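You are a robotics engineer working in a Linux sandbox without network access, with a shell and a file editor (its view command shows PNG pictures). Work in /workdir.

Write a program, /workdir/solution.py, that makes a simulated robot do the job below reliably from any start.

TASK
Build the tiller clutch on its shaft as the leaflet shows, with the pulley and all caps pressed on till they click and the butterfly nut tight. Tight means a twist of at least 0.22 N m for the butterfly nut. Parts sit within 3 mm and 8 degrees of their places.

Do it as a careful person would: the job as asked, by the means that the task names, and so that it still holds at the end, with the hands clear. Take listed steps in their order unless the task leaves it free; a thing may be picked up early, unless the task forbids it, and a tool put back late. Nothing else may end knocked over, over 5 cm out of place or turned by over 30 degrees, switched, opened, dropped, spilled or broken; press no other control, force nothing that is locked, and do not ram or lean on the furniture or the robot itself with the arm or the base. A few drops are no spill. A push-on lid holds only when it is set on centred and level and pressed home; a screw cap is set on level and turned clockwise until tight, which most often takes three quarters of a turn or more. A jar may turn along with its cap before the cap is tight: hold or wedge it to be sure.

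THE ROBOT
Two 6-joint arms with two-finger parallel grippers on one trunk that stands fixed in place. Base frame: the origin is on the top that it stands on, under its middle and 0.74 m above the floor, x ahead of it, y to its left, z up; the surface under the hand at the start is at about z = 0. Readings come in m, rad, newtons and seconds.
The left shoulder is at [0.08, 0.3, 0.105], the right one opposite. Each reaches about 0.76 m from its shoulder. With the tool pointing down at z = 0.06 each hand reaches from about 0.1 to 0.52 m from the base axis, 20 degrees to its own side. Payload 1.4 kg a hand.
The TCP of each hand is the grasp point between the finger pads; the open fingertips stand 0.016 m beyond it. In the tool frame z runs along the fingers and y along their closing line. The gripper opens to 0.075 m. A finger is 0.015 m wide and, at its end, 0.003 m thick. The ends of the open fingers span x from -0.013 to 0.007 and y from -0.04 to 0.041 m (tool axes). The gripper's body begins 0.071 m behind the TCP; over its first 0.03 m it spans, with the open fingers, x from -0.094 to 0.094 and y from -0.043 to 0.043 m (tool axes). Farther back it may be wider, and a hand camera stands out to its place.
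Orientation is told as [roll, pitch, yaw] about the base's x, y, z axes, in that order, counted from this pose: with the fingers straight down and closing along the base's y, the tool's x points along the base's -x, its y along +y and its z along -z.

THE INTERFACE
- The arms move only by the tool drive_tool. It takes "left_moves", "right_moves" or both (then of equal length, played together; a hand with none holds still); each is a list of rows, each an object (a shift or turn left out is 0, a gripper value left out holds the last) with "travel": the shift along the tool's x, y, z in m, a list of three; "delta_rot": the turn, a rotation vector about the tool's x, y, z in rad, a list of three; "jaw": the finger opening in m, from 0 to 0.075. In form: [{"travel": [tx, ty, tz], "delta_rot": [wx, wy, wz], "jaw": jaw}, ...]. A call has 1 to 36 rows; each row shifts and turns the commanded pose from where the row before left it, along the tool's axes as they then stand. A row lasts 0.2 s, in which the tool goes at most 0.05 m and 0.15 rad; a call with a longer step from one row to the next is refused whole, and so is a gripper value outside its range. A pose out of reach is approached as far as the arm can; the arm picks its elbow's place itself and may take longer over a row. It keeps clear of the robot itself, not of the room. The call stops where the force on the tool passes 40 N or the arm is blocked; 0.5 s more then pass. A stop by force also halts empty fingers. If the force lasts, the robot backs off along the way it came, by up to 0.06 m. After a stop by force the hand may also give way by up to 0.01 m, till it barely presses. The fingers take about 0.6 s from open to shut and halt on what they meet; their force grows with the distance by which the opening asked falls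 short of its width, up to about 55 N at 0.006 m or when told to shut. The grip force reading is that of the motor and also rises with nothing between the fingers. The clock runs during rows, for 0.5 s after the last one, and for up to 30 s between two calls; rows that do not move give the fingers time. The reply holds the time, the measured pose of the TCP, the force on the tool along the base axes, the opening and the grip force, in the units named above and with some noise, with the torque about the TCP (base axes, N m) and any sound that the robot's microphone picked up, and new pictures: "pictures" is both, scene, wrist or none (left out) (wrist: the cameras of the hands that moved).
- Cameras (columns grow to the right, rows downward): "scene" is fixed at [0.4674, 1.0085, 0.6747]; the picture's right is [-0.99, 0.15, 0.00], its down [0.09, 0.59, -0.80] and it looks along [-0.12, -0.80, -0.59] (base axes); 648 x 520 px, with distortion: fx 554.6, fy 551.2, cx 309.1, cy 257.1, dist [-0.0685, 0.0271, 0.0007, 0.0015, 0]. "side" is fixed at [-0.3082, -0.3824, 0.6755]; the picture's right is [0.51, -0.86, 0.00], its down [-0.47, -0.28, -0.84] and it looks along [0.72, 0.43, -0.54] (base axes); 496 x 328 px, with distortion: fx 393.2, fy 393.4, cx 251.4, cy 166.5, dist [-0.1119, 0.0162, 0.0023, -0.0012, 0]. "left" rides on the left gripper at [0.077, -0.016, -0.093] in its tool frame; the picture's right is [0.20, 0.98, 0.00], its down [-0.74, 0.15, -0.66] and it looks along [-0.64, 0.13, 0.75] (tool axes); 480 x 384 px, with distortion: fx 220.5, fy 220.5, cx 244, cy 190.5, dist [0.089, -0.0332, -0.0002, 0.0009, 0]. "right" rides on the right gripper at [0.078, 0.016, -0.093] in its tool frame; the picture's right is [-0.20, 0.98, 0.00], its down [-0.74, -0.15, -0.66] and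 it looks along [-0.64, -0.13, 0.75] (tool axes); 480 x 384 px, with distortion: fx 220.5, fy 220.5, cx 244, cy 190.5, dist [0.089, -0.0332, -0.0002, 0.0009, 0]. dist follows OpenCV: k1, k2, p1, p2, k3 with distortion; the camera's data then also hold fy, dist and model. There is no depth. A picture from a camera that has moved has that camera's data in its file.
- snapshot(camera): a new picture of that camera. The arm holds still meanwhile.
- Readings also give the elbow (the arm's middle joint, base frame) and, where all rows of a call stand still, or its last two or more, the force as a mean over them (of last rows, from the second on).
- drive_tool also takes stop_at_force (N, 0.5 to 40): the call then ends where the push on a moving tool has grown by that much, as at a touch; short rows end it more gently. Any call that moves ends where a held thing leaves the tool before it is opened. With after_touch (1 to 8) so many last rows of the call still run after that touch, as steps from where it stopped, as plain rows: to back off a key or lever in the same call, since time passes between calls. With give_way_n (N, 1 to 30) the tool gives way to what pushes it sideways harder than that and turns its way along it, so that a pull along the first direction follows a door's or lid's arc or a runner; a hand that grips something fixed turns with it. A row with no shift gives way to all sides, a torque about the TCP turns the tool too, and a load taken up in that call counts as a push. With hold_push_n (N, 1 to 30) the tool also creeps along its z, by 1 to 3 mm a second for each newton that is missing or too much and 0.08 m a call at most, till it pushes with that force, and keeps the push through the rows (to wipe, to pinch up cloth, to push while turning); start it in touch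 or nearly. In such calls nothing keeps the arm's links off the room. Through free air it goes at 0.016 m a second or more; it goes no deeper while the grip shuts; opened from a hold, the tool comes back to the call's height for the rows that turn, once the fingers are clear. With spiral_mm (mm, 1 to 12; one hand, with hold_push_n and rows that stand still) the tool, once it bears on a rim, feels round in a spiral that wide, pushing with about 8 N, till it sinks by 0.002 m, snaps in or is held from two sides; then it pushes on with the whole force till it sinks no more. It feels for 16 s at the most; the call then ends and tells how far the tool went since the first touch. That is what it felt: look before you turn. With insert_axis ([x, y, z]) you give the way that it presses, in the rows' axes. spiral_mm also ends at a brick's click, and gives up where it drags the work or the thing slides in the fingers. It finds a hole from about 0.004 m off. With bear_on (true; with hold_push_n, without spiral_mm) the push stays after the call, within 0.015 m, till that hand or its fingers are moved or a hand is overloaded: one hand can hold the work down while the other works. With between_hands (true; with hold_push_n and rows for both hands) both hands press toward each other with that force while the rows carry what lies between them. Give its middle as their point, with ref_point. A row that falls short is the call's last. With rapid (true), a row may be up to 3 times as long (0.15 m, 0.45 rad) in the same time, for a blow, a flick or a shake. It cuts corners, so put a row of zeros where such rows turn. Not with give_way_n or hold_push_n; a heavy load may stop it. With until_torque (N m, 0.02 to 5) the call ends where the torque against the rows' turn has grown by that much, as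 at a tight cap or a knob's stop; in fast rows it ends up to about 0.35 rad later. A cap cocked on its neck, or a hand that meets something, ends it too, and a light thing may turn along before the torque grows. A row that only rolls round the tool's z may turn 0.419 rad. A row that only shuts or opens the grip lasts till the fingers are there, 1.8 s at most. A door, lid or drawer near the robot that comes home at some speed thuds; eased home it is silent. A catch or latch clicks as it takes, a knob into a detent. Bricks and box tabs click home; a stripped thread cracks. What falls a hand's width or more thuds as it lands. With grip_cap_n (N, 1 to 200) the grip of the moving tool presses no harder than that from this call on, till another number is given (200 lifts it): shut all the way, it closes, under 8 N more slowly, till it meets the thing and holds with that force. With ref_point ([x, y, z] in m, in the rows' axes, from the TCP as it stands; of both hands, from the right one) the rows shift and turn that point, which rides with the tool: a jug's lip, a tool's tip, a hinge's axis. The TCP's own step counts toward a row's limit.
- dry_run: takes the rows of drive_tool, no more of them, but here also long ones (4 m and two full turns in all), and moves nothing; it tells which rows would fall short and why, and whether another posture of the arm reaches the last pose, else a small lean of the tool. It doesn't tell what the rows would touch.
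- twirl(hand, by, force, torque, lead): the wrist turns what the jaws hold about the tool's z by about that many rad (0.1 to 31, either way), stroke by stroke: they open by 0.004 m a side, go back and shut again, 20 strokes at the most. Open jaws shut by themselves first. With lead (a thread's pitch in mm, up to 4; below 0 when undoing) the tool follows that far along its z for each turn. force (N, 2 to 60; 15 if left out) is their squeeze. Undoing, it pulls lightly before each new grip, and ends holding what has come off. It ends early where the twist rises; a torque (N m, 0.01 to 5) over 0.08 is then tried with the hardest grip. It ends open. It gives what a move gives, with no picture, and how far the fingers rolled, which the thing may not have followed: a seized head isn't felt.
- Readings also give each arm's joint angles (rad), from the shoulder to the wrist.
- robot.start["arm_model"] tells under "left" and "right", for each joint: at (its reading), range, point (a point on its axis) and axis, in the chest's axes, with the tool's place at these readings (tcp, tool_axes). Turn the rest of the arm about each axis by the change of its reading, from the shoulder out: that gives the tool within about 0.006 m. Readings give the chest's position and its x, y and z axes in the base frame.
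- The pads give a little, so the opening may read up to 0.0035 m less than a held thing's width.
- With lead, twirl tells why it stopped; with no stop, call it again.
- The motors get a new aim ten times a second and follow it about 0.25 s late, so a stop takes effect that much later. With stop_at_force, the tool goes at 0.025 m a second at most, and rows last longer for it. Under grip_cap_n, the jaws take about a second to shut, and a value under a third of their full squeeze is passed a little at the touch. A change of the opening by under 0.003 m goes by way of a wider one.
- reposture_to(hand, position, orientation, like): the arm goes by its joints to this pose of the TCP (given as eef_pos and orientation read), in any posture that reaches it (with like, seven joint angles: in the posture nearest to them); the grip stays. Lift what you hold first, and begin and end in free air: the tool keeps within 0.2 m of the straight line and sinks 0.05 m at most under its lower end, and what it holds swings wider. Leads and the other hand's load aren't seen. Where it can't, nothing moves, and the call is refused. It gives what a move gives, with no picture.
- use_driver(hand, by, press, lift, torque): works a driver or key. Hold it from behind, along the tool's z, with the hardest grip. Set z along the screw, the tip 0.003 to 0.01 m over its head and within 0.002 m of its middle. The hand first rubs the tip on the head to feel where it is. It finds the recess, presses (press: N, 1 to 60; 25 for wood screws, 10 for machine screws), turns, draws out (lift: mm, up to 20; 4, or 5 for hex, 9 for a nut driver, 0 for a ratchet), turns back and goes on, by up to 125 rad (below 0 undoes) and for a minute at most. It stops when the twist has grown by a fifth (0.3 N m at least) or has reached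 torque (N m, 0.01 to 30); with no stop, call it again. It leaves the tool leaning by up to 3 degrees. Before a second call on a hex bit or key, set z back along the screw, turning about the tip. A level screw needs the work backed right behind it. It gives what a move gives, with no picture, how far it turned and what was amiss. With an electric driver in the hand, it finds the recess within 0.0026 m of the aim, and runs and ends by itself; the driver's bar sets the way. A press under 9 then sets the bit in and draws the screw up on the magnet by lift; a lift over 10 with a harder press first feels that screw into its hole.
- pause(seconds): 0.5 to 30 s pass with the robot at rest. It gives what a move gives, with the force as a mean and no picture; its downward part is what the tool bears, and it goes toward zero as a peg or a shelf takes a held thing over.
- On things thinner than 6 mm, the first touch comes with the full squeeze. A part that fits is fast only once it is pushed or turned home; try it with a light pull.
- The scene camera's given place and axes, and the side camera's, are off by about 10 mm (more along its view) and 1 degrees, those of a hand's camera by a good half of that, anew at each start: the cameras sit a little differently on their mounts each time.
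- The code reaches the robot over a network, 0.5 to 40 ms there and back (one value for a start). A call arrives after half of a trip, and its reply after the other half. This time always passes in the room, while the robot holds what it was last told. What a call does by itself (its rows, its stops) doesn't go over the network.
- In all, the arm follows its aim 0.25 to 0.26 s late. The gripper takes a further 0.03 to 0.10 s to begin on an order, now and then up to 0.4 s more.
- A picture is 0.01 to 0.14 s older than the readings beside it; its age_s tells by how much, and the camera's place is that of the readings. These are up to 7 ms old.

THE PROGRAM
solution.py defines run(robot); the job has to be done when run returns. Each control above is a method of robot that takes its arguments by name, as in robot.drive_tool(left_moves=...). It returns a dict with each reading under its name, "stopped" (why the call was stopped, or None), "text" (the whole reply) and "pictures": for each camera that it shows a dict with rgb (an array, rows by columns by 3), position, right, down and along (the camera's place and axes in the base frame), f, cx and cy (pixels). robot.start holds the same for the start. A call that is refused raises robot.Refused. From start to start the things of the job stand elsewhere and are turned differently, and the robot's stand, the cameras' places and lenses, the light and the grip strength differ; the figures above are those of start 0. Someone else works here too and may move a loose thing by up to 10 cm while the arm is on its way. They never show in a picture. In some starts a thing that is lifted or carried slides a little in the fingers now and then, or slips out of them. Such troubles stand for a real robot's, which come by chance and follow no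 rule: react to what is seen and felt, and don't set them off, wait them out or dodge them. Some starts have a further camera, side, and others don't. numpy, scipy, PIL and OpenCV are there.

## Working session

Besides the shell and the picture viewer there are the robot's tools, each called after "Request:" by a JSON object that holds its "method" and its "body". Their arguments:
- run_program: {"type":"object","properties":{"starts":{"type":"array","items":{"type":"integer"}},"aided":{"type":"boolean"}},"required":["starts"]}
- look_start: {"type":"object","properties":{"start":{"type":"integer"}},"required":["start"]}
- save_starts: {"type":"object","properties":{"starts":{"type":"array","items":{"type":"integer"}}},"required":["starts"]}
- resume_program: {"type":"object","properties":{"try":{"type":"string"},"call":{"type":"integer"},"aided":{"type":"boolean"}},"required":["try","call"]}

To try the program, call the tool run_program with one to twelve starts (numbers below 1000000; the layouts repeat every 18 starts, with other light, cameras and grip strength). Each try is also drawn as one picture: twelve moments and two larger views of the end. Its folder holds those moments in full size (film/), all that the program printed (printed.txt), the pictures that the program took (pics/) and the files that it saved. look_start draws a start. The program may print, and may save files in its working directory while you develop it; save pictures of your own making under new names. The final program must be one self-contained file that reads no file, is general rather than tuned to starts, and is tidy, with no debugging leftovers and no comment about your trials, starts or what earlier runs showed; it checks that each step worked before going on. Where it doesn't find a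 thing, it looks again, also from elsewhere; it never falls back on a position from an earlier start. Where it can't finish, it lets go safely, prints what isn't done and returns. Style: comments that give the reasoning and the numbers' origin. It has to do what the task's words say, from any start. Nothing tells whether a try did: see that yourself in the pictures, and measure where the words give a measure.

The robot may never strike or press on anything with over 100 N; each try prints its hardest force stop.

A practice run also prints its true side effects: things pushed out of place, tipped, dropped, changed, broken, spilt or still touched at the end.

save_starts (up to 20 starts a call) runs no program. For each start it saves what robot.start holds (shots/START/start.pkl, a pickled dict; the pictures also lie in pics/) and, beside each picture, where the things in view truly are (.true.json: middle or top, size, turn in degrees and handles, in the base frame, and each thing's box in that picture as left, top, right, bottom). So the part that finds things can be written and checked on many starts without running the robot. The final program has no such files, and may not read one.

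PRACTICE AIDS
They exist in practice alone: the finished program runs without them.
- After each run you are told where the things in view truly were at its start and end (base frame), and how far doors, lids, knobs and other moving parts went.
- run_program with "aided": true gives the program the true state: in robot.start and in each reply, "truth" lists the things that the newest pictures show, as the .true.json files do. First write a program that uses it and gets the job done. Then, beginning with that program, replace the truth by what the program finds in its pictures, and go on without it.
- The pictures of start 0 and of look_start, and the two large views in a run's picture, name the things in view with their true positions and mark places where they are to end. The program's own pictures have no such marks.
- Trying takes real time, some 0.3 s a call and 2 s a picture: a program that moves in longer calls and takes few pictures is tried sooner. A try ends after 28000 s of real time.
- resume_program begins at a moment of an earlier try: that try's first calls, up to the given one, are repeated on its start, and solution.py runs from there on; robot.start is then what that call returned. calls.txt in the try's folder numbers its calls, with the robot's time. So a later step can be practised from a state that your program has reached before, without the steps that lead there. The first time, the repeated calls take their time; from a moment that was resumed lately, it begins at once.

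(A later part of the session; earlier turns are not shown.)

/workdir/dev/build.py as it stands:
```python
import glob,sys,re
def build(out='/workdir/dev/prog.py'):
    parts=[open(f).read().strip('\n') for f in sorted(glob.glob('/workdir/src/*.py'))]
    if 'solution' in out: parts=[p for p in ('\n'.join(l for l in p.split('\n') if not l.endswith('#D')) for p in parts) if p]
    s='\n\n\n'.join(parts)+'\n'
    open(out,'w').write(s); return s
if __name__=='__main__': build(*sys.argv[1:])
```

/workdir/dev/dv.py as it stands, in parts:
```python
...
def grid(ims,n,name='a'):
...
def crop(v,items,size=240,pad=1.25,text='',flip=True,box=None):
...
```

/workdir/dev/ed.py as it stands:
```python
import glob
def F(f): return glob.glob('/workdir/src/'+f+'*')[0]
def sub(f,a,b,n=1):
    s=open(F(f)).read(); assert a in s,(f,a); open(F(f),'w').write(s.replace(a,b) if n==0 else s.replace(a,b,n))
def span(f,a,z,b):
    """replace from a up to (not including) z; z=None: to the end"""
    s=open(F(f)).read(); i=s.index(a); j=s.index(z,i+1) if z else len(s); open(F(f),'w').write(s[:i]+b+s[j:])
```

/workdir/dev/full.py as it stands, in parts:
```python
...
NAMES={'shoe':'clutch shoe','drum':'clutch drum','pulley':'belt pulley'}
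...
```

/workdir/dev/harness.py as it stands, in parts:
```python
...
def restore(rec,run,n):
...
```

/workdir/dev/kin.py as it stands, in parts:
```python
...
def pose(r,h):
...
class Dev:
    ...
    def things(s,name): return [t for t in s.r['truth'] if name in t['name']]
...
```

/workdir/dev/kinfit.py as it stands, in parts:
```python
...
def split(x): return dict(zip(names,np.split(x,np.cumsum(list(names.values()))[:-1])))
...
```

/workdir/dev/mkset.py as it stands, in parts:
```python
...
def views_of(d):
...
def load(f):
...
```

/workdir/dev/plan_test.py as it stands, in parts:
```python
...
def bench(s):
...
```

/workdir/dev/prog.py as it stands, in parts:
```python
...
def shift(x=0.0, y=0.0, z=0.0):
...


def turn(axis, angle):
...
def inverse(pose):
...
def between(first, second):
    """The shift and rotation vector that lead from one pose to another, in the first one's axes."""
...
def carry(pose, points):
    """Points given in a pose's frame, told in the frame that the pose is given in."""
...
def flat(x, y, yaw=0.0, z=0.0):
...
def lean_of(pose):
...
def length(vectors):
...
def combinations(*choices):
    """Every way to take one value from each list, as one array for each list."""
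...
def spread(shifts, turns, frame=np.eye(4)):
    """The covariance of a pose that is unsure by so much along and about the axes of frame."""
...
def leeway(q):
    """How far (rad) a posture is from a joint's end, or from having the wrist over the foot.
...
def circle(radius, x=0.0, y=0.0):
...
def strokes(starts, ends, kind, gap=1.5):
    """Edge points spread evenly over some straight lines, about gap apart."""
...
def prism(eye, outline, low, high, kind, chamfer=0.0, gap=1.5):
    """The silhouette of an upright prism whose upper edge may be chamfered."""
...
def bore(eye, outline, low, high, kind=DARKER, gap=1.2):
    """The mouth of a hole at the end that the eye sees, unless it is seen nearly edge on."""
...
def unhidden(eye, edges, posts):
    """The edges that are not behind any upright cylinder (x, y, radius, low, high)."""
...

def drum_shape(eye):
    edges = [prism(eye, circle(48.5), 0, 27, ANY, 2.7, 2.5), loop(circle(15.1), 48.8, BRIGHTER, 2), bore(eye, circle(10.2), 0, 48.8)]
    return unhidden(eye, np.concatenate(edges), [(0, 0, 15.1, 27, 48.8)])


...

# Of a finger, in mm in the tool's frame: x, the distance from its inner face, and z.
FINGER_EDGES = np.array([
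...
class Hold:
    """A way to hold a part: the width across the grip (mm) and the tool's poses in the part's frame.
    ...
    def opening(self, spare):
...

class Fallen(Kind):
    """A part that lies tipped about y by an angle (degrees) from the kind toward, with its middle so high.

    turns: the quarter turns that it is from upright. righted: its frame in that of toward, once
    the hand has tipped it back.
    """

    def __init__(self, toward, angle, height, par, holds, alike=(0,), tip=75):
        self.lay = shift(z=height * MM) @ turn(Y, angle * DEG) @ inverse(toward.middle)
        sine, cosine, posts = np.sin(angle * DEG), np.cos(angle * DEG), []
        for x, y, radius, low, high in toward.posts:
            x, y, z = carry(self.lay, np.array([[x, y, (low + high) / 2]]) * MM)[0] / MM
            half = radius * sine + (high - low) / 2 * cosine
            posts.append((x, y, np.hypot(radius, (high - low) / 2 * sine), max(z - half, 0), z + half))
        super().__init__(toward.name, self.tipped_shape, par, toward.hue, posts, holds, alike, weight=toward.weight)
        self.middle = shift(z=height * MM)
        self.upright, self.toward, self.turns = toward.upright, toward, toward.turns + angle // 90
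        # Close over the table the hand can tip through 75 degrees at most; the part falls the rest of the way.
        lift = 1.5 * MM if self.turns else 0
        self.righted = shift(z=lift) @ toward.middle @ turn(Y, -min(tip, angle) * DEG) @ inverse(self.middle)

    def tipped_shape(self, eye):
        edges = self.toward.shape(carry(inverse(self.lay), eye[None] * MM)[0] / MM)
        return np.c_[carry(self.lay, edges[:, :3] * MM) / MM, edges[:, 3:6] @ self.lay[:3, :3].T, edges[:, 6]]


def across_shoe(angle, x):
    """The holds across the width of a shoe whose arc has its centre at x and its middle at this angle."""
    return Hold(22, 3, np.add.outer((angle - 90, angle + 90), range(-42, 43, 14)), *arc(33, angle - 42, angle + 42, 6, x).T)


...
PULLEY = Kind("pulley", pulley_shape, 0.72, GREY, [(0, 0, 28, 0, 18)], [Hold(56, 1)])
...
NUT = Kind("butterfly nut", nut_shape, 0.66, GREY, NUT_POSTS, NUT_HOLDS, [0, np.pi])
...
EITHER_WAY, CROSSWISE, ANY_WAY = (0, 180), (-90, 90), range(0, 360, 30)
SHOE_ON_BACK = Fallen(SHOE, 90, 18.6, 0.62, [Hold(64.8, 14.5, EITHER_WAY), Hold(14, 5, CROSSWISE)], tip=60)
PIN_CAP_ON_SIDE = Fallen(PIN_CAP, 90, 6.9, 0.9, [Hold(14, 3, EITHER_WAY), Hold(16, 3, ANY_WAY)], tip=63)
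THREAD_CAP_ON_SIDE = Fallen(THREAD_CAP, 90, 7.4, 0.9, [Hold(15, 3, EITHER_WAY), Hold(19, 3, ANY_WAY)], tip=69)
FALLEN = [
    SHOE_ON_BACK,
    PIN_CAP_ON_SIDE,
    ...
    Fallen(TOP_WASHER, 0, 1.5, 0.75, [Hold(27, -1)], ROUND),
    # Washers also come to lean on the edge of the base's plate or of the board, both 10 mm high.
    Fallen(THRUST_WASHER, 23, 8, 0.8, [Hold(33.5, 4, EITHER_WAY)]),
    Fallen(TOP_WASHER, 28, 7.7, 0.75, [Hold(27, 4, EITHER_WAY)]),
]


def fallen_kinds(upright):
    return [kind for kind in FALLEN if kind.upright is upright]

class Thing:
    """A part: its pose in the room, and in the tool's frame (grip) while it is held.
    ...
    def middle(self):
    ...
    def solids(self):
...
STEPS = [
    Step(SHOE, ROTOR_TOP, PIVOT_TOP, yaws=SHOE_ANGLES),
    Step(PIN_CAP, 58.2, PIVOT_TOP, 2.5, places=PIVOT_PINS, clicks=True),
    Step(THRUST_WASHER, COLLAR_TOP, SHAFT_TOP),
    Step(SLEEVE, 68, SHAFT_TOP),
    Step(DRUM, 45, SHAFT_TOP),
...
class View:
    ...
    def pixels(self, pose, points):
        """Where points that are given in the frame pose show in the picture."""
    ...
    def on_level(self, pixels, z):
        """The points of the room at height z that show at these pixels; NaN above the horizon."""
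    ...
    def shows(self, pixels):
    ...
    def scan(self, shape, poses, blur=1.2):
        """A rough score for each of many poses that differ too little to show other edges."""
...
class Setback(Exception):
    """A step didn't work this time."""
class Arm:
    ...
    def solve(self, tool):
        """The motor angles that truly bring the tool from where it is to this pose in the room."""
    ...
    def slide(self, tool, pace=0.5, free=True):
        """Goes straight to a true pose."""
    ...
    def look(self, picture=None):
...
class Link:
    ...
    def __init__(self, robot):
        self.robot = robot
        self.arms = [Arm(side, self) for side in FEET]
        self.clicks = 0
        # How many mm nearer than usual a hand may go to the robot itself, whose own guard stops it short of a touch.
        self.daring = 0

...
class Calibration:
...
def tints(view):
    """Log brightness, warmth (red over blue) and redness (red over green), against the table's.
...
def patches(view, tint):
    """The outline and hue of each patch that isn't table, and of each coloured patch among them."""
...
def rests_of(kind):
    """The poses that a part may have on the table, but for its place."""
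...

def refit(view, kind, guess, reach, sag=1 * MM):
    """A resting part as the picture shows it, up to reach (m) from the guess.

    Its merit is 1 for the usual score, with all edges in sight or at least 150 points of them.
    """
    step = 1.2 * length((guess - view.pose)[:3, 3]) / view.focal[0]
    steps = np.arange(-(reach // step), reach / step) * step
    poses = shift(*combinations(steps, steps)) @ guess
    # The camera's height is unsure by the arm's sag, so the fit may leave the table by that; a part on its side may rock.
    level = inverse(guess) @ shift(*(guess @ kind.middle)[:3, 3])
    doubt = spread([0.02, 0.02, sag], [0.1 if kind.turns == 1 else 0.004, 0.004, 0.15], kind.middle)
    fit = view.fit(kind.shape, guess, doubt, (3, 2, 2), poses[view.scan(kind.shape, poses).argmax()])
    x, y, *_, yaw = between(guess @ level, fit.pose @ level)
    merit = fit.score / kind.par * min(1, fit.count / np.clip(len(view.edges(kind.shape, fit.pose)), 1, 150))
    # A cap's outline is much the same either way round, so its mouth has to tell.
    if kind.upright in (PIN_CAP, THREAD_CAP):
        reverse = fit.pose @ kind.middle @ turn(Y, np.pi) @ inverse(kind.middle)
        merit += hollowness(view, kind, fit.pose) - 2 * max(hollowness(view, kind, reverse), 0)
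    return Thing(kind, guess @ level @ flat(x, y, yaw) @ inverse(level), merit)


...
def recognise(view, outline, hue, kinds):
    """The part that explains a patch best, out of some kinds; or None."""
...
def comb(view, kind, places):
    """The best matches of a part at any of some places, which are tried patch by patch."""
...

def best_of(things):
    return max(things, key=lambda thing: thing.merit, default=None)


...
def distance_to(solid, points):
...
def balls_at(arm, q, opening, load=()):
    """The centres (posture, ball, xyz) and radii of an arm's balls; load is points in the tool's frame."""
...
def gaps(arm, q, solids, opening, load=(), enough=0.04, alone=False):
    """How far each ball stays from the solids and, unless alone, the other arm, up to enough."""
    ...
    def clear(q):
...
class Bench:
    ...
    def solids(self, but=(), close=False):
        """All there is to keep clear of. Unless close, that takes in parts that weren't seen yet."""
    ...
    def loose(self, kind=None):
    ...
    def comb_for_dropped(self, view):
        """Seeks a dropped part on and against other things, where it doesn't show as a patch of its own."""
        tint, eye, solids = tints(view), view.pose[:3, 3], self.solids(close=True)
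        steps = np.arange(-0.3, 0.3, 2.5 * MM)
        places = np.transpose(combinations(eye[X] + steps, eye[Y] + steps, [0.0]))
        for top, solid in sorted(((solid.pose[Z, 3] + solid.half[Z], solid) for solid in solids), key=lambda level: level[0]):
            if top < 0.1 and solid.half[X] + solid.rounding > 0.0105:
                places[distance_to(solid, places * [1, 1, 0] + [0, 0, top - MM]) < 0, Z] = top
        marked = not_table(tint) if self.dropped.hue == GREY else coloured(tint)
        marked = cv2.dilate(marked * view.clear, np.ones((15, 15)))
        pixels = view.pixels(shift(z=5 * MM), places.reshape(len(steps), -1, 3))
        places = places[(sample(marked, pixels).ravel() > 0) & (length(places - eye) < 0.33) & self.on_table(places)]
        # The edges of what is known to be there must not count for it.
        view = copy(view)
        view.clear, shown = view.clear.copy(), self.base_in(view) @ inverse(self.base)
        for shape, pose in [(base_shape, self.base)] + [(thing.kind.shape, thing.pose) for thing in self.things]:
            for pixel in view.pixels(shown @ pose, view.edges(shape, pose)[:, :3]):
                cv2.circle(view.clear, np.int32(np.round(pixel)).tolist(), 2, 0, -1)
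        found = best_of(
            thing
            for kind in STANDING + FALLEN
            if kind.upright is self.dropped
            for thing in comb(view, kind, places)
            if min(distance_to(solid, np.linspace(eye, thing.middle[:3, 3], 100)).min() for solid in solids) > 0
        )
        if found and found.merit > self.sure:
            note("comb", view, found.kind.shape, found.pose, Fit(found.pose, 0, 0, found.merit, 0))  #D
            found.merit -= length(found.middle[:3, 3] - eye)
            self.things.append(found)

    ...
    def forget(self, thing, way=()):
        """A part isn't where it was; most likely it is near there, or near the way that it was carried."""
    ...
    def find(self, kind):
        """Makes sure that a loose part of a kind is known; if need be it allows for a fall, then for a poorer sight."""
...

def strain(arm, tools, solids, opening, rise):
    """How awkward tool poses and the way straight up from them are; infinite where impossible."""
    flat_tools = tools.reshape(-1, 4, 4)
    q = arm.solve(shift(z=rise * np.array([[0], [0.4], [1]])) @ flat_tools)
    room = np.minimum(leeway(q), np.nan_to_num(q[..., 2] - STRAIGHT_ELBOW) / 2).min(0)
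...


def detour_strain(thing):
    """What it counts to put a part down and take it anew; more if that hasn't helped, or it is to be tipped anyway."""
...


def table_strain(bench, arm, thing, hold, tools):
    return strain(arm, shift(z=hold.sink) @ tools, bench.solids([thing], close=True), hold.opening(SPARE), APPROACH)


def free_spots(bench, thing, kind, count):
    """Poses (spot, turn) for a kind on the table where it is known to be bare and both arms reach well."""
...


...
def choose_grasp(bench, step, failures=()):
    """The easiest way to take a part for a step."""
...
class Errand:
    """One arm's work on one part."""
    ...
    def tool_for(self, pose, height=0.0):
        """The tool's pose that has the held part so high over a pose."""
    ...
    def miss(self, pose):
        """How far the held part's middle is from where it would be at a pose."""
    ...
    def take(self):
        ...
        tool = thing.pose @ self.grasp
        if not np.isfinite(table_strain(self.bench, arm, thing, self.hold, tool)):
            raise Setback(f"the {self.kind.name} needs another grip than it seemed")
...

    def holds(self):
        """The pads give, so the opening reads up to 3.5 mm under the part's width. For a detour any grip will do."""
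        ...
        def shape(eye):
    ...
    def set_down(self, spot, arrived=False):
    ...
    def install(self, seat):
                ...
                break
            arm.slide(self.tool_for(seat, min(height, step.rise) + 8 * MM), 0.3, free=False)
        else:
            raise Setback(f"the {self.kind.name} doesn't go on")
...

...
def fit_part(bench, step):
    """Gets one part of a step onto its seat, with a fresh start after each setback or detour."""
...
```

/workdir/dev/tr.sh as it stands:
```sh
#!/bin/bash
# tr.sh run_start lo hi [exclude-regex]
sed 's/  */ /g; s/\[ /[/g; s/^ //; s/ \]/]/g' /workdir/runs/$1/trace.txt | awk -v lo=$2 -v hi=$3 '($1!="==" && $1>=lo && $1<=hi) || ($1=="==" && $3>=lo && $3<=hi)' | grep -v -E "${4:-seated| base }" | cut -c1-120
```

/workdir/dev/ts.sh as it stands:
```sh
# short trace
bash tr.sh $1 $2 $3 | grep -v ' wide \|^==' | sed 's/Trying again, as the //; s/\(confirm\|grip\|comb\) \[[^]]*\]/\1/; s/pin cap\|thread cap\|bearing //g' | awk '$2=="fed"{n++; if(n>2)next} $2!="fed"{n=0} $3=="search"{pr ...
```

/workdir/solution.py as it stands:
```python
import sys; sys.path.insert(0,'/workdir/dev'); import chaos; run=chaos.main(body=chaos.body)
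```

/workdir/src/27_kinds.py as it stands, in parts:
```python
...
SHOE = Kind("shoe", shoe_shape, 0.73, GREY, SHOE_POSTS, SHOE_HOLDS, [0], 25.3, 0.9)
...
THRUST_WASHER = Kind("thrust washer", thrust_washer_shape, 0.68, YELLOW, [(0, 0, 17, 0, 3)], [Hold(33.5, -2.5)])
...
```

View /workdir/view/a.png

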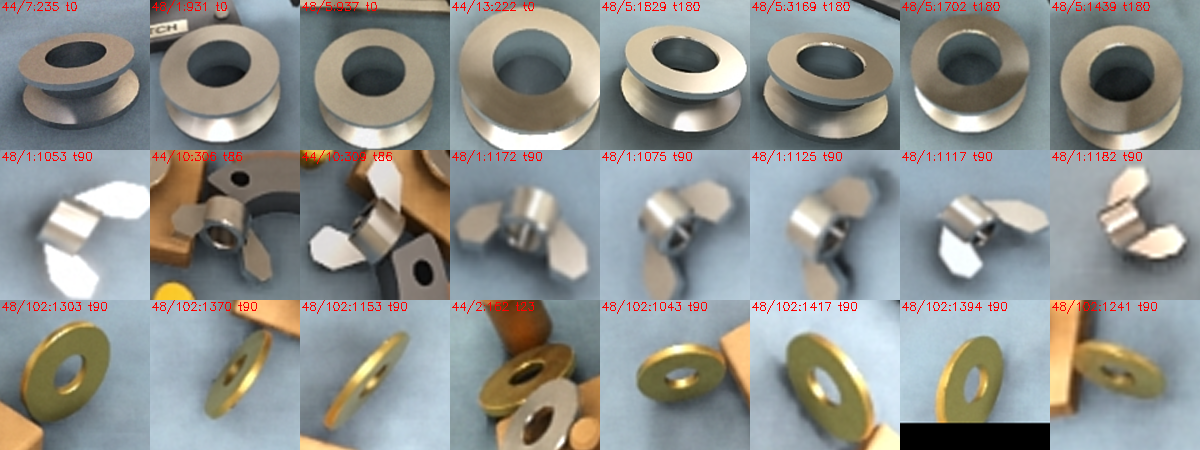

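```bash
cd /workdir/dev && python3 - <<'E'
from ed import *
sub('25','''def drum_shape(eye):''','''def pulley_from_side(eye):
    flanges = [(0, 0, 28.2, 0, 2.1), (0, 0, 28.2, 15.3, 17.4)]
    edges = [prism(eye, circle(radius), low, high, ANY) for _, _, radius, low, high in flanges] + [bore(eye, circle(15.15), 0, 17.4, ANY)]
    return unhidden(eye, np.concatenate(edges), flanges)


def drum_shape(eye):''')
sub('25','''# Of a finger, in mm''','''def nut_from_side(eye):
    wing = np.array([[8.6, 0, 4], [16.5, 0, 8.3], [19.7, 0, 15.5], [16.9, 0, 21.8], [10.3, 0, 20.9], [7.4, 0, 12.7]])
    edges = [prism(eye, circle(8.6), 0, 12, ANY), bore(eye, circle(5.23), 0, 12, ANY)]
    for side in (1, -1):
        corners = (wing * [side, 1, 1])[:: -1 if side * eye[Y] > 0 else 1] + [0, 1.5 * np.sign(eye[Y]), 0]
        edges.append(strokes(corners[:-1], corners[1:], WARMER, 1))
    return unhidden(eye, np.concatenate(edges), [(0, 0, 8.6, 0, 12)])


# Of a finger, in mm''')
span('27','class Fallen','def across_shoe','''class Fallen(Kind):
    """A part that lies with its middle so high, tipped about y by an angle from the kind toward.

    spin: its turn about its own axis. tip: how far the hand tips it back; close over the table 75
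    degrees is the most, and the part falls the rest of the way. turns: the quarter turns that it
    is from upright. righted: its frame in that of toward, once it is tipped back.
    """

    def __init__(self, toward, angle, height, par, holds, alike=(0,), tip=75, spin=0, shape=None):
        self.lay = shift(z=height * MM) @ turn(Y, angle * DEG) @ turn(Z, spin * DEG) @ inverse(toward.middle)
        self.untipped_shape = shape or toward.shape
        sine, cosine, posts = np.sin(angle * DEG), np.cos(angle * DEG), []
        for x, y, radius, low, high in toward.posts:
            x, y, z = carry(self.lay, np.array([[x, y, (low + high) / 2]]) * MM)[0] / MM
            half = radius * sine + (high - low) / 2 * cosine
            posts.append((x, y, np.hypot(radius, (high - low) / 2 * sine), max(z - half, 0), z + half))
        super().__init__(toward.name, self.tipped_shape, par, toward.hue, posts, holds, alike, weight=toward.weight)
        self.middle = shift(z=height * MM)
        self.upright, self.toward, self.turns = toward.upright, toward, toward.turns + angle // 90
        rim = max(x + radius for x, _, radius, _, _ in toward.posts) * MM - toward.middle[X, 3]
        lift = 0.8 * rim * np.sin(max(angle - tip, 0) * DEG)
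        self.righted = shift(z=lift) @ toward.middle @ turn(Z, -spin * DEG) @ turn(Y, -min(tip, angle) * DEG) @ inverse(self.middle)

    def tipped_shape(self, eye):
        edges = self.untipped_shape(carry(inverse(self.lay), eye[None] * MM)[0] / MM)
        return np.c_[carry(self.lay, edges[:, :3] * MM) / MM, edges[:, 3:6] @ self.lay[:3, :3].T, edges[:, 6]]


''')
sub('27','''FALLEN = [
''','''PULLEY_ON_EDGE = Fallen(PULLEY, 90, 28.2, 0.75, [Hold(56, 18, EITHER_WAY), Hold(18, 35, CROSSWISE)], tip=70, shape=pulley_from_side)
# The pulley only clicks one way up, yet looks the same either way.
PULLEY_UPSIDE_DOWN = Fallen(PULLEY_ON_EDGE, 90, 9, PULLEY.par, [Hold(56, 1, EITHER_WAY)], ROUND, tip=84)
PULLEY_UPSIDE_DOWN.shape, PULLEY_UPSIDE_DOWN.posts = PULLEY.shape, PULLEY.posts
FALLEN = [
''')
sub('27','''    Fallen(TOP_WASHER, 28, 7.7, 0.75, [Hold(27, 4, EITHER_WAY)]),
''','''    Fallen(TOP_WASHER, 28, 7.7, 0.75, [Hold(27, 4, EITHER_WAY)]),
    PULLEY_ON_EDGE,
    PULLEY_UPSIDE_DOWN,
    # The nut rolls on its hub till one wing or the other meets the table.
    *(Fallen(NUT, 90, 8.6, 0.7, [Hold(38.5, -1, EITHER_WAY, 4), Hold(40, 1, ANY_WAY)], tip=69, spin=spin, shape=nut_from_side) for spin in (70, 110)),
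''')
E
cat > t65.py <<'E'
from mkset import *
C=pickle.load(open('odd.pkl','rb')); ims=[]
for tag,v,t,base in C['nut']:
    R=[refit(v,k,flat(*t['centre'][:2])@r,5*MM) for k in fallen_kinds(NUT) for r in rests_of(k)]; r=best_of(R)
    px=v.pixels(shift(*t['centre']),np.zeros((1,3)))[0]; P=[(o,h) for o,h in patches(v,tints(v)) if length(o.mean(0)-px)<15]; a=P and recognise(v,*P[0],STANDING+fallen_kinds(NUT))
    ims.append(crop(v,[(r.kind.shape,r.pose)],200,1.3,f'{r.merit:.2f} {a and round(a.merit,2)} {a and a.kind is r.kind}'))
grid(ims,4)
import collections; print(collections.Counter((t['name'],tag.split(':')[0],t['tilt'],t['centre'][2]) for k in('wash','shoe') for tag,v,t,_ in C[k]))
E
python3 t65.py
```

```text
Counter({('thrust washer', '048/102', 90, 0.016): 43, ('clutch shoe', '044/10', 15, 0.013): 15, ('clutch shoe', '044/3', 90, 0.015): 10, ('clutch shoe', '045/3', 90, 0.019): 10, ('clutch shoe', '044/1', 90, 0.015): 8, ('thrust washer', '044/2', 23, 0.008): 7, ('clutch shoe', '044/13', 90, 0.015): 6, ('clutch shoe', '044/13', 155, 0.012): 6, ('thrust washer', '044/13', 24, 0.008): 5, ('clutch shoe', '044/10', 90, 0.015): 5, ('thrust washer', '044/7', 160, 0.007): 4, ('thrust washer', '048/1', 159, 0.007): 1})
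```

View /workdir/view/a.png

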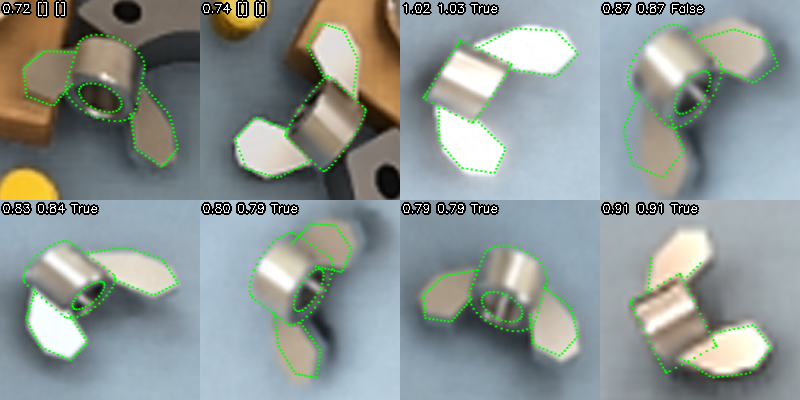

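```bash
cd /workdir/dev && sed -i 's/Fallen(NUT, 90, 8.6, 0.7,/Fallen(NUT, 90, 8.6, 0.62,/' ../src/27_kinds.py && cat > t66.py <<'E'
from mkset import *
import collections
C=pickle.load(open('odd.pkl','rb')); n=collections.Counter(); ims=[]
X5=[(tag,v,t,base) for tag,v,base,T in load('set2.pkl') if tag.startswith('048/5:') and 602<int(tag[6:])<853 for t in T if t['name']=='thrust washer' and length(t['centre']-v.pose[:3,3])<.33 and v.shows(v.pixels(shift(*t['centre']),np.zeros((1,3)))).all()]
print(len(X5))
for tag,v,t,base in C['shoe']+X5:
    key=(tag.split(':')[0],t['tilt']); n[key]+=1
    if t['centre'][2]==.015 or n[key]>4: continue
    up=SHOE if 'shoe' in t['name'] else THRUST_WASHER; c=np.array(t['centre']); px=v.pixels(shift(*c),np.zeros((1,3)))
    R=[refit(v,k,flat(*v.on_level(px,k.middle[Z,3])[0,:2])@r@shift(-k.middle[X,3]),7*MM) for k in [up]+fallen_kinds(up) for r in rests_of(k)]; R.sort(key=lambda r:-r.merit); r=R[0]
    F=[(v.fit(x.kind.shape,x.pose,spread([.02,.02,.005],[.25,.25,.15],x.kind.middle),(5,4,3,2,2)),x.kind) for x in R[:6]]; f,k=max(F,key=lambda f:f[0].score/f[1].par)
    ims.append(crop(v,[(k.shape,f.pose)],170,1.4,f"t{t['tilt']} {r.merit:.2f}>{f.score/k.par:.2f} k{k.turns} {lean_of(f.pose)/DEG:.0f}"))
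grid(ims,8)
E
timeout 500 python3 t66.py
```

```text
33
```

View /workdir/view/a.png

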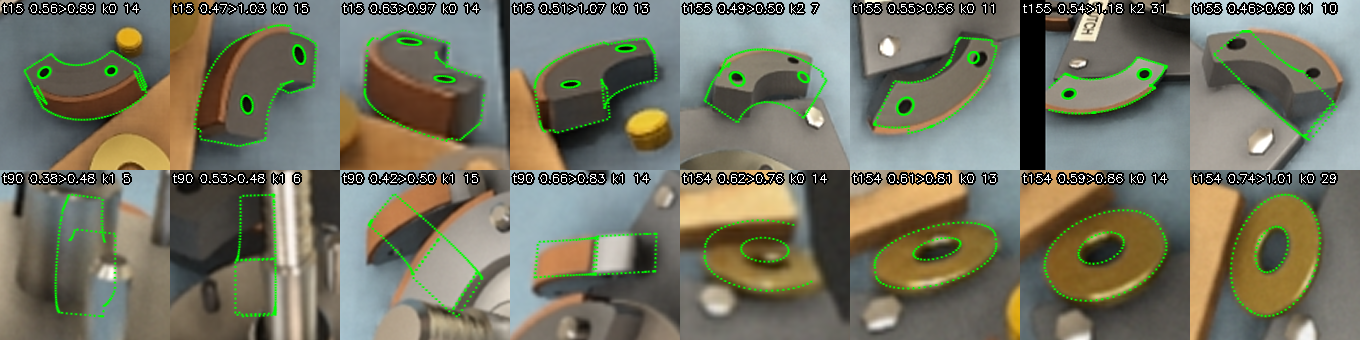

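```bash
cd /workdir/dev && python3 - <<'E'
from ed import *
span('27','    # Washers also come to lean','    PULLEY_ON_EDGE,\n','''    Fallen(THRUST_WASHER, 90, 16.6, 0.75, [Hold(33.5, 10, EITHER_WAY)], [0, np.pi], 55),
    Fallen(TOP_WASHER, 90, 13.5, 0.75, [Hold(27, 7, EITHER_WAY)], [0, np.pi], 55),
''')
sub('27','Hold(64.8, 14.5, EITHER_WAY)','Hold(64.8, 10, EITHER_WAY)')
span('55','def refit','    merit = fit.score','''def refit(view, kind, guess, reach, sag=1 * MM):
    """A resting part as the picture shows it, up to reach (m) from the guess. It is level if the guess is.

    Its merit is 1 for the usual score, with all edges in sight or at least 150 points of them.
    """
    step = 1.2 * length((guess - view.pose)[:3, 3]) / view.focal[0]
    steps = np.arange(-(reach // step), reach / step) * step
    poses = shift(*combinations(steps, steps)) @ guess
    # The camera's height is unsure by the arm's sag, so the fit may leave the table by that; a part on its side may rock.
    doubt, reaches = spread([0.02, 0.02, sag], [0.1 if kind.turns == 1 else 0.004, 0.004, 0.15], kind.middle), (3, 2, 2)
    if askew := lean_of(guess) > 0.001:
        doubt, reaches = spread([0.02, 0.02, 3 * MM], 0.2, kind.middle), (4, 3, 3, 2, 2)
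    fit = view.fit(kind.shape, guess, doubt, reaches, poses[view.scan(kind.shape, poses).argmax()])
''')
sub('55','''    return Thing(kind, guess @ level @ flat(x, y, yaw) @ inverse(level), merit)
''','''    if askew:
        return Thing(kind, fit.pose, 0.92 * merit)
    level = inverse(guess) @ shift(*(guess @ kind.middle)[:3, 3])
    x, y, *_, yaw = between(guess @ level, fit.pose @ level)
    return Thing(kind, guess @ level @ flat(x, y, yaw) @ inverse(level), merit)
''')
sub('55','''def best_of(''','''def leaning(view, thing):
    """A rough match refitted as a part that leans on something 10 mm high, like the base's plate."""
    sight, kind = (view.pose - thing.middle)[:3, 3], thing.kind
    tilts = turn(Z, ROUND[::6]) @ turn(Y, 0.35) @ turn(Z, -ROUND[::6])
    poses = shift(*sight * 5 * MM / sight[Z]) @ thing.middle @ tilts @ inverse(kind.middle)
    return best_of(refit(view, kind, pose, 6 * MM) for pose in poses)


def best_of(''')
span('70','        found = best_of(\n','        if found and found.merit > self.sure','''        matches = [
            thing
            for kind in STANDING + FALLEN
            if kind.upright is self.dropped
            for thing in comb(view, kind, places)
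            if min(distance_to(solid, np.linspace(eye, thing.middle[:3, 3], 100)).min() for solid in solids) > -MM
        ]
        matches.sort(key=lambda thing: -thing.merit)
        # The smaller parts don't stay leaning.
        found = best_of(matches + [leaning(view, thing) for thing in matches[:10] if thing.kind.holds[0].width > 0.025])
''')
span('80','def strain','def detour_strain','''def strain(arm, tools, solids, opening, rise, leniency=0.0):
    """How awkward tool poses and the way straight up from them are; infinite where impossible."""
    flat_tools = tools.reshape(-1, 4, 4)
    q = arm.solve(shift(z=rise * np.array([[0], [0.4], [1]])) @ flat_tools)
    room = np.minimum(leeway(q), np.nan_to_num(q[..., 2] - STRAIGHT_ELBOW) / 2).min(0)
    able = room > 0.025
    q = q[:, able]
    gap = gaps(arm, q, solids, opening, enough=0.015, alone=True)
    gap = gap.reshape(3, -1, gap.shape[1]).min(0)
    centres, radii = balls_at(arm, q[0], opening)
    height = centres[..., Z] - radii
    body = np.minimum(np.minimum(gap, height)[:, :FINGER_BALLS].min(1) + 3 * MM, (flat_tools[able] @ FINGER_HEELS)[:, Z, 3])
    # The room in mm around the body, around the fingers and under them. A daring hand may graze things.
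    rooms = np.array([body, gap[:, FINGER_BALLS:].min(1), height[:, FINGER_BALLS:].min(1) + 3 * MM]) / MM
    closeness = [5, 7, 2] @ (1 / np.maximum(rooms, 1)) + 2 * np.maximum(1 - rooms, 0).sum(0)
    closeness[rooms.min(0) < 1 - 0.5 * arm.link.daring - leniency] = np.inf
    lean = np.pi - lean_of(flat_tools[able])
    cost = np.full(len(flat_tools), np.inf)
    cost[able] = closeness + 0.08 / room[able] + 0.1 * abs(q[0, :, 5]) + 2 * lean**2
    return cost.reshape(tools.shape[:-2])


''')
span('80','def table_strain','def free_spots','''def table_strain(bench, arm, thing, hold, tools, leniency=0.0):
    return strain(arm, shift(z=hold.sink) @ tools, bench.solids([thing], close=True), hold.opening(SPARE), APPROACH, leniency)


''')
sub('85','thing, self.hold, tool)):','thing, self.hold, tool, leniency=1)):')
sub('40',"        # How many mm nearer than usual a hand may go to the robot itself, whose own guard stops it short of a touch.","        # How many mm nearer than usual a hand may go to the robot itself, whose own guard stops it short\n        # of a touch. Other things may be neared by half as much.")
sub('85','''                break
            arm.slide(self.tool_for(seat, min(height''','''                break
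            if self.kind is PULLEY and self.miss(seat)[Z] < 3 * MM:
                thing.kind = PULLEY_UPSIDE_DOWN
                raise Setback("the pulley goes home without a click, as it does when upside down")
            arm.slide(self.tool_for(seat, min(height''')
E
cat > t67.py <<'E'
from mkset import *
# comb + plan offline, with the bench of a checkpoint
def test(run,ck,kind,lo,hi,n=5):
    b=restore(None,run,ck); b.link.daring=12; b.dropped=kind; b.things=[t for t in b.things if t.fitted or t.kind.upright is not kind]; name=NAMES.get(kind.name,kind.name); out=[]
    prog.note=lambda *a:0
    for r,pic,v,_ in views_of('/workdir/runs/'+run):
        if not lo<r['n']<hi: continue
        T=[t for t in r['truth'] if t['name']==name and t['centre'][2]<.03 and length(t['centre']-v.pose[:3,3])<.3]
        if bool(T)!=(n>0): continue
        t0=time.time(); b.comb_for_dropped(v); f=b.loose(kind); s=f"{r['n']} {time.time()-t0:.0f}s "
        if f:
            f=f[0]; s+=f"m{f.merit+length((f.middle-v.pose)[:3,3]):.2f} k{f.kind.turns} l{lean_of(f.pose)/DEG:.0f} {np.round((f.middle[:3,3]-(T[0]['centre'] if T else 0))*1000).astype(int)}"
            if T: s+=f" p{choose_grasp(b,[x for x in STEPS if x.kind is kind][0]).strain:.0f}"
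            b.things.remove(f)
        out.append(s)
        if len(out)==abs(n): break
    print(run,kind.name,'; '.join(out),flush=True)
if __name__=='__main__':
    def ckb(run,n): return max(x for x in (int(f.split('/ck')[-1][:-4]) for f in glob.glob(f'/workdir/runs/{run}/ck*')) if x<=n)
    for run,kind,lo,hi,n in [('048_start5',THRUST_WASHER,602,850,5),('047_start107',SHOE,126,338,4),('047_start102',SHOE,146,300,-5),('048_start1',PIN_CAP,350,600,3),('048_start4',PIN_CAP,440,600,3),('048_start10',PIN_CAP,310,900,4)]: test(run,ckb(run,lo),kind,lo,hi,n)
E
timeout 570 python3 t67.py
```

```text
Traceback (most recent call last):
  File "/workdir/dev/t67.py", line 20, in <module>
    for run,kind,lo,hi,n in [('048_start5',THRUST_WASHER,602,850,5),('047_start107',SHOE,126,338,4),('047_start102',SHOE,146,300,-5),('048_start1',PIN_CAP,350,600,3),('048_start4',PIN_CAP,440,600,3),('048_start10',PIN_CAP,310,900,4)]: test(run,ckb(run,lo),kind,lo,hi,n)
                                                                                                                                                                                                                                           ~~~~^^^^^^^^^^^^^^^^^^^^^^^^^^^^^^
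  File "/workdir/dev/t67.py", line 10, in test
    t0=time.time(); b.comb_for_dropped(v); f=b.loose(kind); s=f"{r['n']} {time.time()-t0:.0f}s "
                    ~~~~~~~~~~~~~~~~~~^^^
  File "/workdir/dev/prog.py", line 1654, in comb_for_dropped
    view.clear, shown = view.clear.copy(), self.base_in(view) @ inverse(self.base)
                                           ~~~~~~~~~~~~^^^^^^
  File "/workdir/dev/prog.py", line 1752, in base_in
    fit = view.fit(partial(base_shape, posts=posts), self.base, 4 * self.calibration.doubt_in(view), (3, 2, 2))
                                                                    ~~~~~~~~~~~~~~~~~~~~~~~~~^^^^^^
  File "/workdir/dev/prog.py", line 1009, in doubt_in
    gain, columns = self.predict(view.arm, view.q[None], view.play)[1][0], self.columns(view.arm)
                                                                           ~~~~~~~~~~~~^^^^^^^^^^
  File "/workdir/dev/prog.py", line 994, in columns
    return np.r_[30 * self.arms.index(arm) + np.arange(30), 60:63]
                      ~~~~~~~~~~~~~~~^^^^^
ValueError: <prog.Arm object at 0x7f59e6e3d480> is not in list
```

```bash
cd /workdir/dev && sed -i 's/        t0=time.time(); b.comb/        v.arm=[a for a in b.arms if a.side==v.arm.side][0]; t0=time.time(); b.comb/' t67.py && timeout 570 python3 t67.py
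```

```text
048_start5 thrust washer 606 1s m1.02 k0 l34 [43 30 32] p4; 609 2s ; 612 1s ; 615 1s ; 621 1s 
047_start107 shoe 129 14s m0.86 k2 l1 [ 4 -2 -2] p16; 132 10s m0.97 k2 l0 [ 3 -2 -1] p15; 137 20s ; 143 13s 
047_start102 shoe 163 9s ; 166 12s ; 196 8s ; 199 27s ; 225 15s 
048_start1 pin cap 358 2s ; 361 2s m0.88 k1 l0 [-1  0  0] p20; 364 1s 
048_start4 pin cap 459 1s m0.83 k1 l0 [ 1 -2  0] p22; 464 1s m0.83 k1 l0 [-1  0  0] p24; 516 1s 
048_start10 pin cap 311 2s ; 337 2s ; 340 2s ; 343 2s 
```

```bash
cd /workdir/dev && cat > t68.py <<'E'
from mkset import *
ims=[]
def test(run,kind,ns):
    ck=max(x for x in (int(f.split('/ck')[-1][:-4]) for f in glob.glob(f'/workdir/runs/{run}/ck*')) if x<=ns[0])
    b=restore(None,run,ck); b.dropped=kind; b.things=[t for t in b.things if t.fitted or t.kind.upright is not kind]; name=NAMES.get(kind.name,kind.name); b.sure=0; N=[]
    prog.note=lambda *a:N.append(a)
    for r,pic,v,_ in views_of('/workdir/runs/'+run):
        if r['n'] not in ns: continue
        v.arm=[a for a in b.arms if a.side==v.arm.side][0]; b.comb_for_dropped(v); f=b.loose(kind)
        if not f: continue
        f=f[0]; b.things.remove(f); w=N[-1][1]; w.rgb=np.uint8(w.rgb*(.7+.3*w.clear[...,None]))
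        t=[t for t in r['truth'] if t['name']==name and t['centre'][2]<.03][0]
        ims.append(crop(w,[(f.kind.shape,f.pose)],200,1.3,f"{r['n']} {f.merit+length((f.middle-v.pose)[:3,3]):.2f}",box=v.pixels(shift(*t['centre']),np.r_[np.eye(3),-np.eye(3)]*.04)))
test('048_start5',THRUST_WASHER,[606,609,612,615,621]); test('048_start10',PIN_CAP,[311,337,340,343]); grid(ims,5)
E
timeout 300 python3 t68.py; bash ts.sh 048_start10 305 480 | cut -c1-1000
```

```text
305 plan  right F4 inf 1.2 [0.4 -0.2] ;305 ! Looking again, as no hand gets at the  where it seems to lie.;s s s s s s s s s 333 plan  right F4 inf 1.2 [0.4 -0.21] ;333 ! Looking again, as no hand gets at the  where it seems to lie.;s s s s s s s s s s s s s s s s s s s 394 plan  right F4 inf 1.2 [0.39 -0.21] ;394 ! Looking again, as no hand gets at the  where it seems to lie.;s s s s s s s s s s s s s s s s s s s s s s s s s s 476 plan  right F4 inf 1.2 [0.4 -0.21] ;476 ! Looking again, as no hand gets at the  where it seems to lie.;s s 
```

View /workdir/view/a.png

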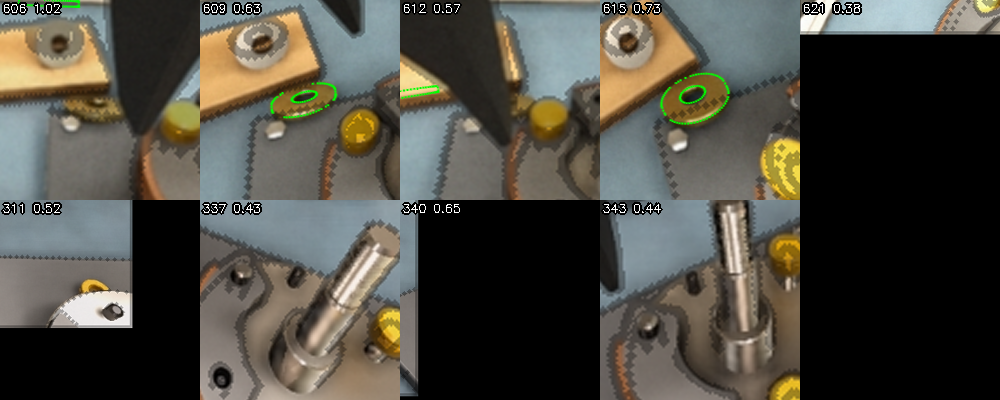

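```bash
cd /workdir/dev && python3 - <<'E'
from ed import *
span('27','    Fallen(THRUST_WASHER, 90','    PULLEY_ON_EDGE,\n','')
sub('55','np.clip(len(view.edges(kind.shape, fit.pose)), 1, 150)','np.clip(0.8 * len(view.edges(kind.shape, fit.pose)), 1, 150)')
sub('55','with all edges in sight or at least 150 points of them','with four fifths of its edges in sight or at least 150 points of them')
sub('55','0.92 * merit','0.95 * merit')
E
cat > drill.py <<'E'
from chaos import *
def limited(b,step,n=300):
    rec=S['rec']; n0=rec.n; find=Bench.find; look=Bench.look_at
    def f(self,*a):
        if rec.n>n0+n: raise TimeoutError
        return find(self,*a)
    def l(self,*a):
        if rec.n>n0+n: raise TimeoutError
        return look(self,*a)
    Bench.find,Bench.look_at=f,l
    try: part=fit_part(b,step); print(step.kind.name,'ok',n0,rec.n-n0,end='; '); return part
    except (TimeoutError,Setback) as e: print(step.kind.name,'FAIL',n0,rec.n,str(e)[:9],end='; ')
    finally: Bench.find,Bench.look_at=find,look
def topple(b,step):
    plan=choose_grasp(b,step); e=Errand(b,step,plan); e.take(); th=plan.thing; arm=e.arm
    spots=free_spots(b,th,th.kind,5).reshape(-1,4,4); poses=(shift(z=.018)@spots@th.kind.middle)[:,None]@turn(Y,np.array([-1.2,-1,-.8,.8,1,1.2]))@inverse(th.kind.middle)
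    c=table_strain(b,arm,th,e.hold,poses@inverse(th.grip))-20*lean_of(poses); pose=poses[np.unravel_index(c.argmin(),c.shape)]
    e.set_down(pose); b.forget(th); b.dropped=th.kind
def body(b):
    prog.print=quiet
    for step in STEPS[2:8]:
        ck(b,step.kind.name)
        if step.kind is PULLEY: b.find(PULLEY); b.loose(PULLEY)[0].kind=PULLEY_UPSIDE_DOWN; b.dropped=PULLEY
        if step.kind is NUT: S['kind']=NUT.name; b.find(NUT); topple(b,step)
        limited(b,step,300 if step.kind is PULLEY else 160)
E
python3 build.py; echo "import sys; sys.path.insert(0,'/workdir/dev'); import drill; run=drill.main(body=drill.body)" > ../solution.py; free -g | head -2
```

```text
               total        used        free      shared  buff/cache   available
Mem:               3           0           2           0           1           3
```

Request:
{"method": "run_program", "body": {"starts": [101,103], "aided": true}}

```text
start 101: the program ran to its end; ended at 494 s after 256 calls; force stops 0; side effects: none; picture: runs/049_start101/film.png
truly, at the start (base frame, m): clutch shoe middle [0.196, 0.214, 0.007], turned -21.0 degrees; clutch shoe middle [0.432, 0.045, 0.007], turned 177.0 degrees; clutch shoe middle [0.232, 0.436, 0.007], turned -96.0 degrees; thrust washer middle [0.398, 0.227, 0.023], turned -104.0 degrees; bearing sleeve middle [0.422, -0.181, 0.014], turned 136.0 degrees; clutch drum middle [0.309, -0.168, 0.025], turned -88.0 degrees; top washer middle [0.385, 0.173, 0.023], turned -104.0 degrees; pin cap middle [0.251, 0.325, 0.005], turned 177.0 degrees; pin cap middle [0.332, 0.314, 0.005], turned 143.0 degrees; pin cap middle [0.181, 0.136, 0.005], turned 150.0 degrees; belt pulley middle [0.424, -0.274, 0.009],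 turned -19.0 degrees; butterfly nut middle [0.211, -0.202, 0.011], turned 60.0 degrees; thread cap middle [0.219, -0.065, 0.007], turned 87.0 degrees; washer peg board middle [0.391, 0.2, 0.014], turned -104.0 degrees; clutch leaflet middle [0.594, 0.173, 0.133], turned -94.0 degrees
truly, at the end (base frame, m): clutch shoe middle [0.196, 0.214, 0.007], turned -21.0 degrees; clutch shoe middle [0.432, 0.045, 0.007], turned 177.0 degrees; clutch shoe middle [0.232, 0.436, 0.007], turned -96.0 degrees; thrust washer middle [0.305, 0.05, 0.068], turned -169.0 degrees; bearing sleeve middle [0.305, 0.05, 0.083], turned 160.0 degrees; clutch drum middle [0.304, 0.05, 0.071], turned -50.0 degrees; top washer middle [0.306, 0.05, 0.099], turned -106.0 degrees; pin cap middle [0.251, 0.325, 0.005], turned 177.0 degrees; pin cap middle [0.332, 0.314, 0.005], turned 143.0 degrees; pin cap middle [0.181, 0.136, 0.005], turned 150.0 degrees; belt pulley middle [0.304, 0.05, 0.081], turned 80.0 degrees; butterfly nut middle [0.305, 0.05, 0.119], turned -113.0 degrees; washer peg board middle [0.391, 0.2, 0.014], turned -104.0 degrees; clutch leaflet middle [0.594, 0.173, 0.133], turned -94.0 degrees
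thrust washer ok 47 26; bearing sleeve ok 73 25; drum ok 98 31; pulley ok 129 57; top washer ok 186 21; butterfly nut ok 223 33;

start 103: the program ran to its end; ended at 646 s after 353 calls; force stops 0; side effects: none; picture: runs/049_start103/film.png
truly, at the start (base frame, m): clutch shoe middle [0.21, 0.163, 0.007], turned 176.0 degrees; clutch shoe middle [0.26, 0.31, 0.007], turned -154.0 degrees; clutch shoe middle [0.255, 0.509, 0.007], turned -75.0 degrees; thrust washer middle [0.466, 0.291, 0.023], turned -64.0 degrees; bearing sleeve middle [0.552, -0.075, 0.014], turned 18.0 degrees; clutch drum middle [0.148, 0.047, 0.025], turned 122.0 degrees; top washer middle [0.49, 0.241, 0.023], turned -64.0 degrees; pin cap middle [0.549, 0.461, 0.005], turned 150.0 degrees; pin cap middle [0.439, 0.044, 0.005], turned 47.0 degrees; pin cap middle [0.372, 0.552, 0.005], turned 108.0 degrees; belt pulley middle [0.293, -0.013, 0.009], turned 66.0 degrees; butterfly nut middle [0.478, 0.094, 0.011], turned 99.0 degrees; thread cap middle [0.294, -0.151, 0.007], turned -9.0 degrees
truly, at the end (base frame, m): clutch shoe middle [0.21, 0.163, 0.007], turned 176.0 degrees; clutch shoe middle [0.26, 0.31, 0.007], turned -154.0 degrees; clutch shoe middle [0.255, 0.509, 0.007], turned -75.0 degrees; thrust washer middle [0.355, 0.2, 0.068], turned -122.0 degrees; bearing sleeve middle [0.355, 0.2, 0.083], turned 34.0 degrees; clutch drum middle [0.355, 0.2, 0.071], turned 165.0 degrees; top washer middle [0.354, 0.2, 0.099], turned -33.0 degrees; pin cap middle [0.549, 0.461, 0.005], turned 150.0 degrees; pin cap middle [0.439, 0.044, 0.005], turned 47.0 degrees; pin cap middle [0.372, 0.552, 0.005], turned 108.0 degrees; belt pulley middle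 [0.355, 0.2, 0.081], turned 105.0 degrees; butterfly nut middle [0.355, 0.2, 0.119], turned -180.0 degrees; thread cap middle [0.294, -0.151, 0.007], turned -9.0 degrees; washer peg board middle [0.478, 0.266, 0.014], turned -64.0 degrees; clutch leaflet middle [0.655, 0.181, 0.133], turned -90.0 degrees
thrust washer ok 53 24; bearing sleeve ok 77 27; drum ok 104 24; pulley ok 128 141; top washer ok 269 22; butterfly nut ok 306 47;
```

```bash
cd /workdir/dev && for a in "101 129 186" "101 207 240" "103 128 269" "103 291 340"; do bash tr.sh 049_start$a 'seated| base |wide|grip|closed|==' | sed 's/confirm \[[^]]*\]/cf/; s/Trying again, as the//; s/pulley\|butterfly nut//' | cut -c1-75 | tr '\n' ';'; echo; done; ls -la --time-style=full-iso ../runs/049_start10[13]/ck* | awk '{print $7,$9}' | cut -c1-8,35- | sort | tr '\n' ' '
```

```text
129 plan  right F10 4.8 0.8 [0.42 -0.28] ;133 cf 1.11 T[424 -274 9] y-19 t0;142 !  right arm didn't get through (stopped in row 8 (right hand): the hel;143 ! search [0.42 0.04] [''];147 ! search [0.3 0.] [''];150 ! search [0.2 0.2] [''];153 ! search [0.36 -0.02] [''];157 ! search [0.41 -0.26] [''];160 plan  right 4.7 0.3 [0.42 -0.28] ;164 cf 1.14 T[419 -274 9] y-7 t0;181 fed [0.2 0.9 0.3] [1.4 1.9 2.7] T[304 49 82] y80 t1;186 plan top washer left 3.9 0.3 [0.38 0.17] ;
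212 cf 0.93 T[211 -202 11] y60 t0;220 down [0.7 -0.5 -2.9] [-0.6 -0.2 -0.2] T[344 -160 25] y-81 t58;223 ! search [0.3 0.] [''];227 ! search [0.43 0.05] [''];230 ! search [0.34 0.08] [''];233 ! search [0.37 -0.01] [''];237 plan  right 3.1 0.3 [0.33 -0.14] ;
128 plan  left F10 4.8 0.8 [0.29 -0.01] ;132 cf 1.17 T[293 -13 9] y66 t0;137 !   has slid in the fingers.;142 down [0.8 -1.7 1.] [-0.6 0. 1.2] T[184 -112 9] y41 t0;145 plan  right F10 5.2 0.8 [0.18 -0.12] ;150 cf 1.11 T[184 -112 9] y41 t0;159 down [-0.6 -0.6 -2.7] [-0.3 0.7 0.8] T[182 -80 34] y23 t84;162 plan  right F9 4.4 0.4 [0.18 -0.08] ;167 cf 0.47 T[182 -83 28] y30 t90;175 down [2.6 2.7 2.2] [-0.8 0.7 1.4] T[345 -37 17] y-6 t161;178 plan  left 4.4 0.2 [0.34 -0.04] ;183 cf 0.94 T[344 -37 9] y-4 t180;199 fed [0.2 0.1 0.1] [1.3 0.3 2.4] T[354 201 81] y49 t180;203 !   goes home without a click, as it does when upside down.;208 down [-0.2 -0.3 0.9] [1.7 1.3 4.9] T[145 -77 9] y-11 t180;211 plan  right F10 5.0 0.8 [0.14 -0.08] ;216 cf 0.9 T[145 -77 9] y-11 t180;225 down [0.4 -0.5 -1.8] [0.1 -0.1 0.1] T[264 -42 33] y-136 t96;228 plan  right F9 4.9 0.4 [0.26 -0.04] ;233 cf 0.46 T[262 -47 27] y-151 t90;241 down [1.8 1.8 2.3] [-0.7 0.7 2.2] T[344 -38 18] y56 t19;244 plan  right 5.4 0.7 [0.34 -0.04] ;248 cf 1.12 T[343 -39 9] y55 t0;264 fed [1.3 3.1 1.3] [2.4 2.4 1.] T[354 200 83] y105 t2;269 plan top washer left 3.4 0.2 [0.49 0.24] ;
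295 cf 0.9 T[478 94 11] y99 t0;303 down [-1.7 -2.6 0.2] [-1.6 -0.5 5.3] T[222 -41 27] y-1 t57;306 ! search [0.48 0.25] [''];309 ! search [0.34 0.15] [''];312 plan  right F12 4.1 0.4 [0.24 -0.07] ;317 cf 0.93 T[241 -65 9] y46 t90;329 down [0.2 0.1 -2.4] [0. -0.1 0.] T[343 -1 13] y152 t21;332 plan  left 2.9 0.2 [0.34 0.] ;337 cf 0.91 T[339 -5 11] y152 t0;
12:40:46rt101/ck36.pkl 12:40:49rt103/ck39.pkl 12:41:18rt101/ck47.pkl 12:41:31rt103/ck53.pkl 12:42:08rt101/ck73.pkl 12:42:18rt103/ck77.pkl 12:43:13rt101/ck98.pkl 12:43:29rt103/ck104.pkl 12:44:24rt101/ck129.pkl 12:44:33rt103/ck128.pkl 12:47:00rt101/ck186.pkl 12:48:07rt101/ck207.pkl 12:52:09rt103/ck269.pkl 12:53:20rt103/ck291.pkl 
```

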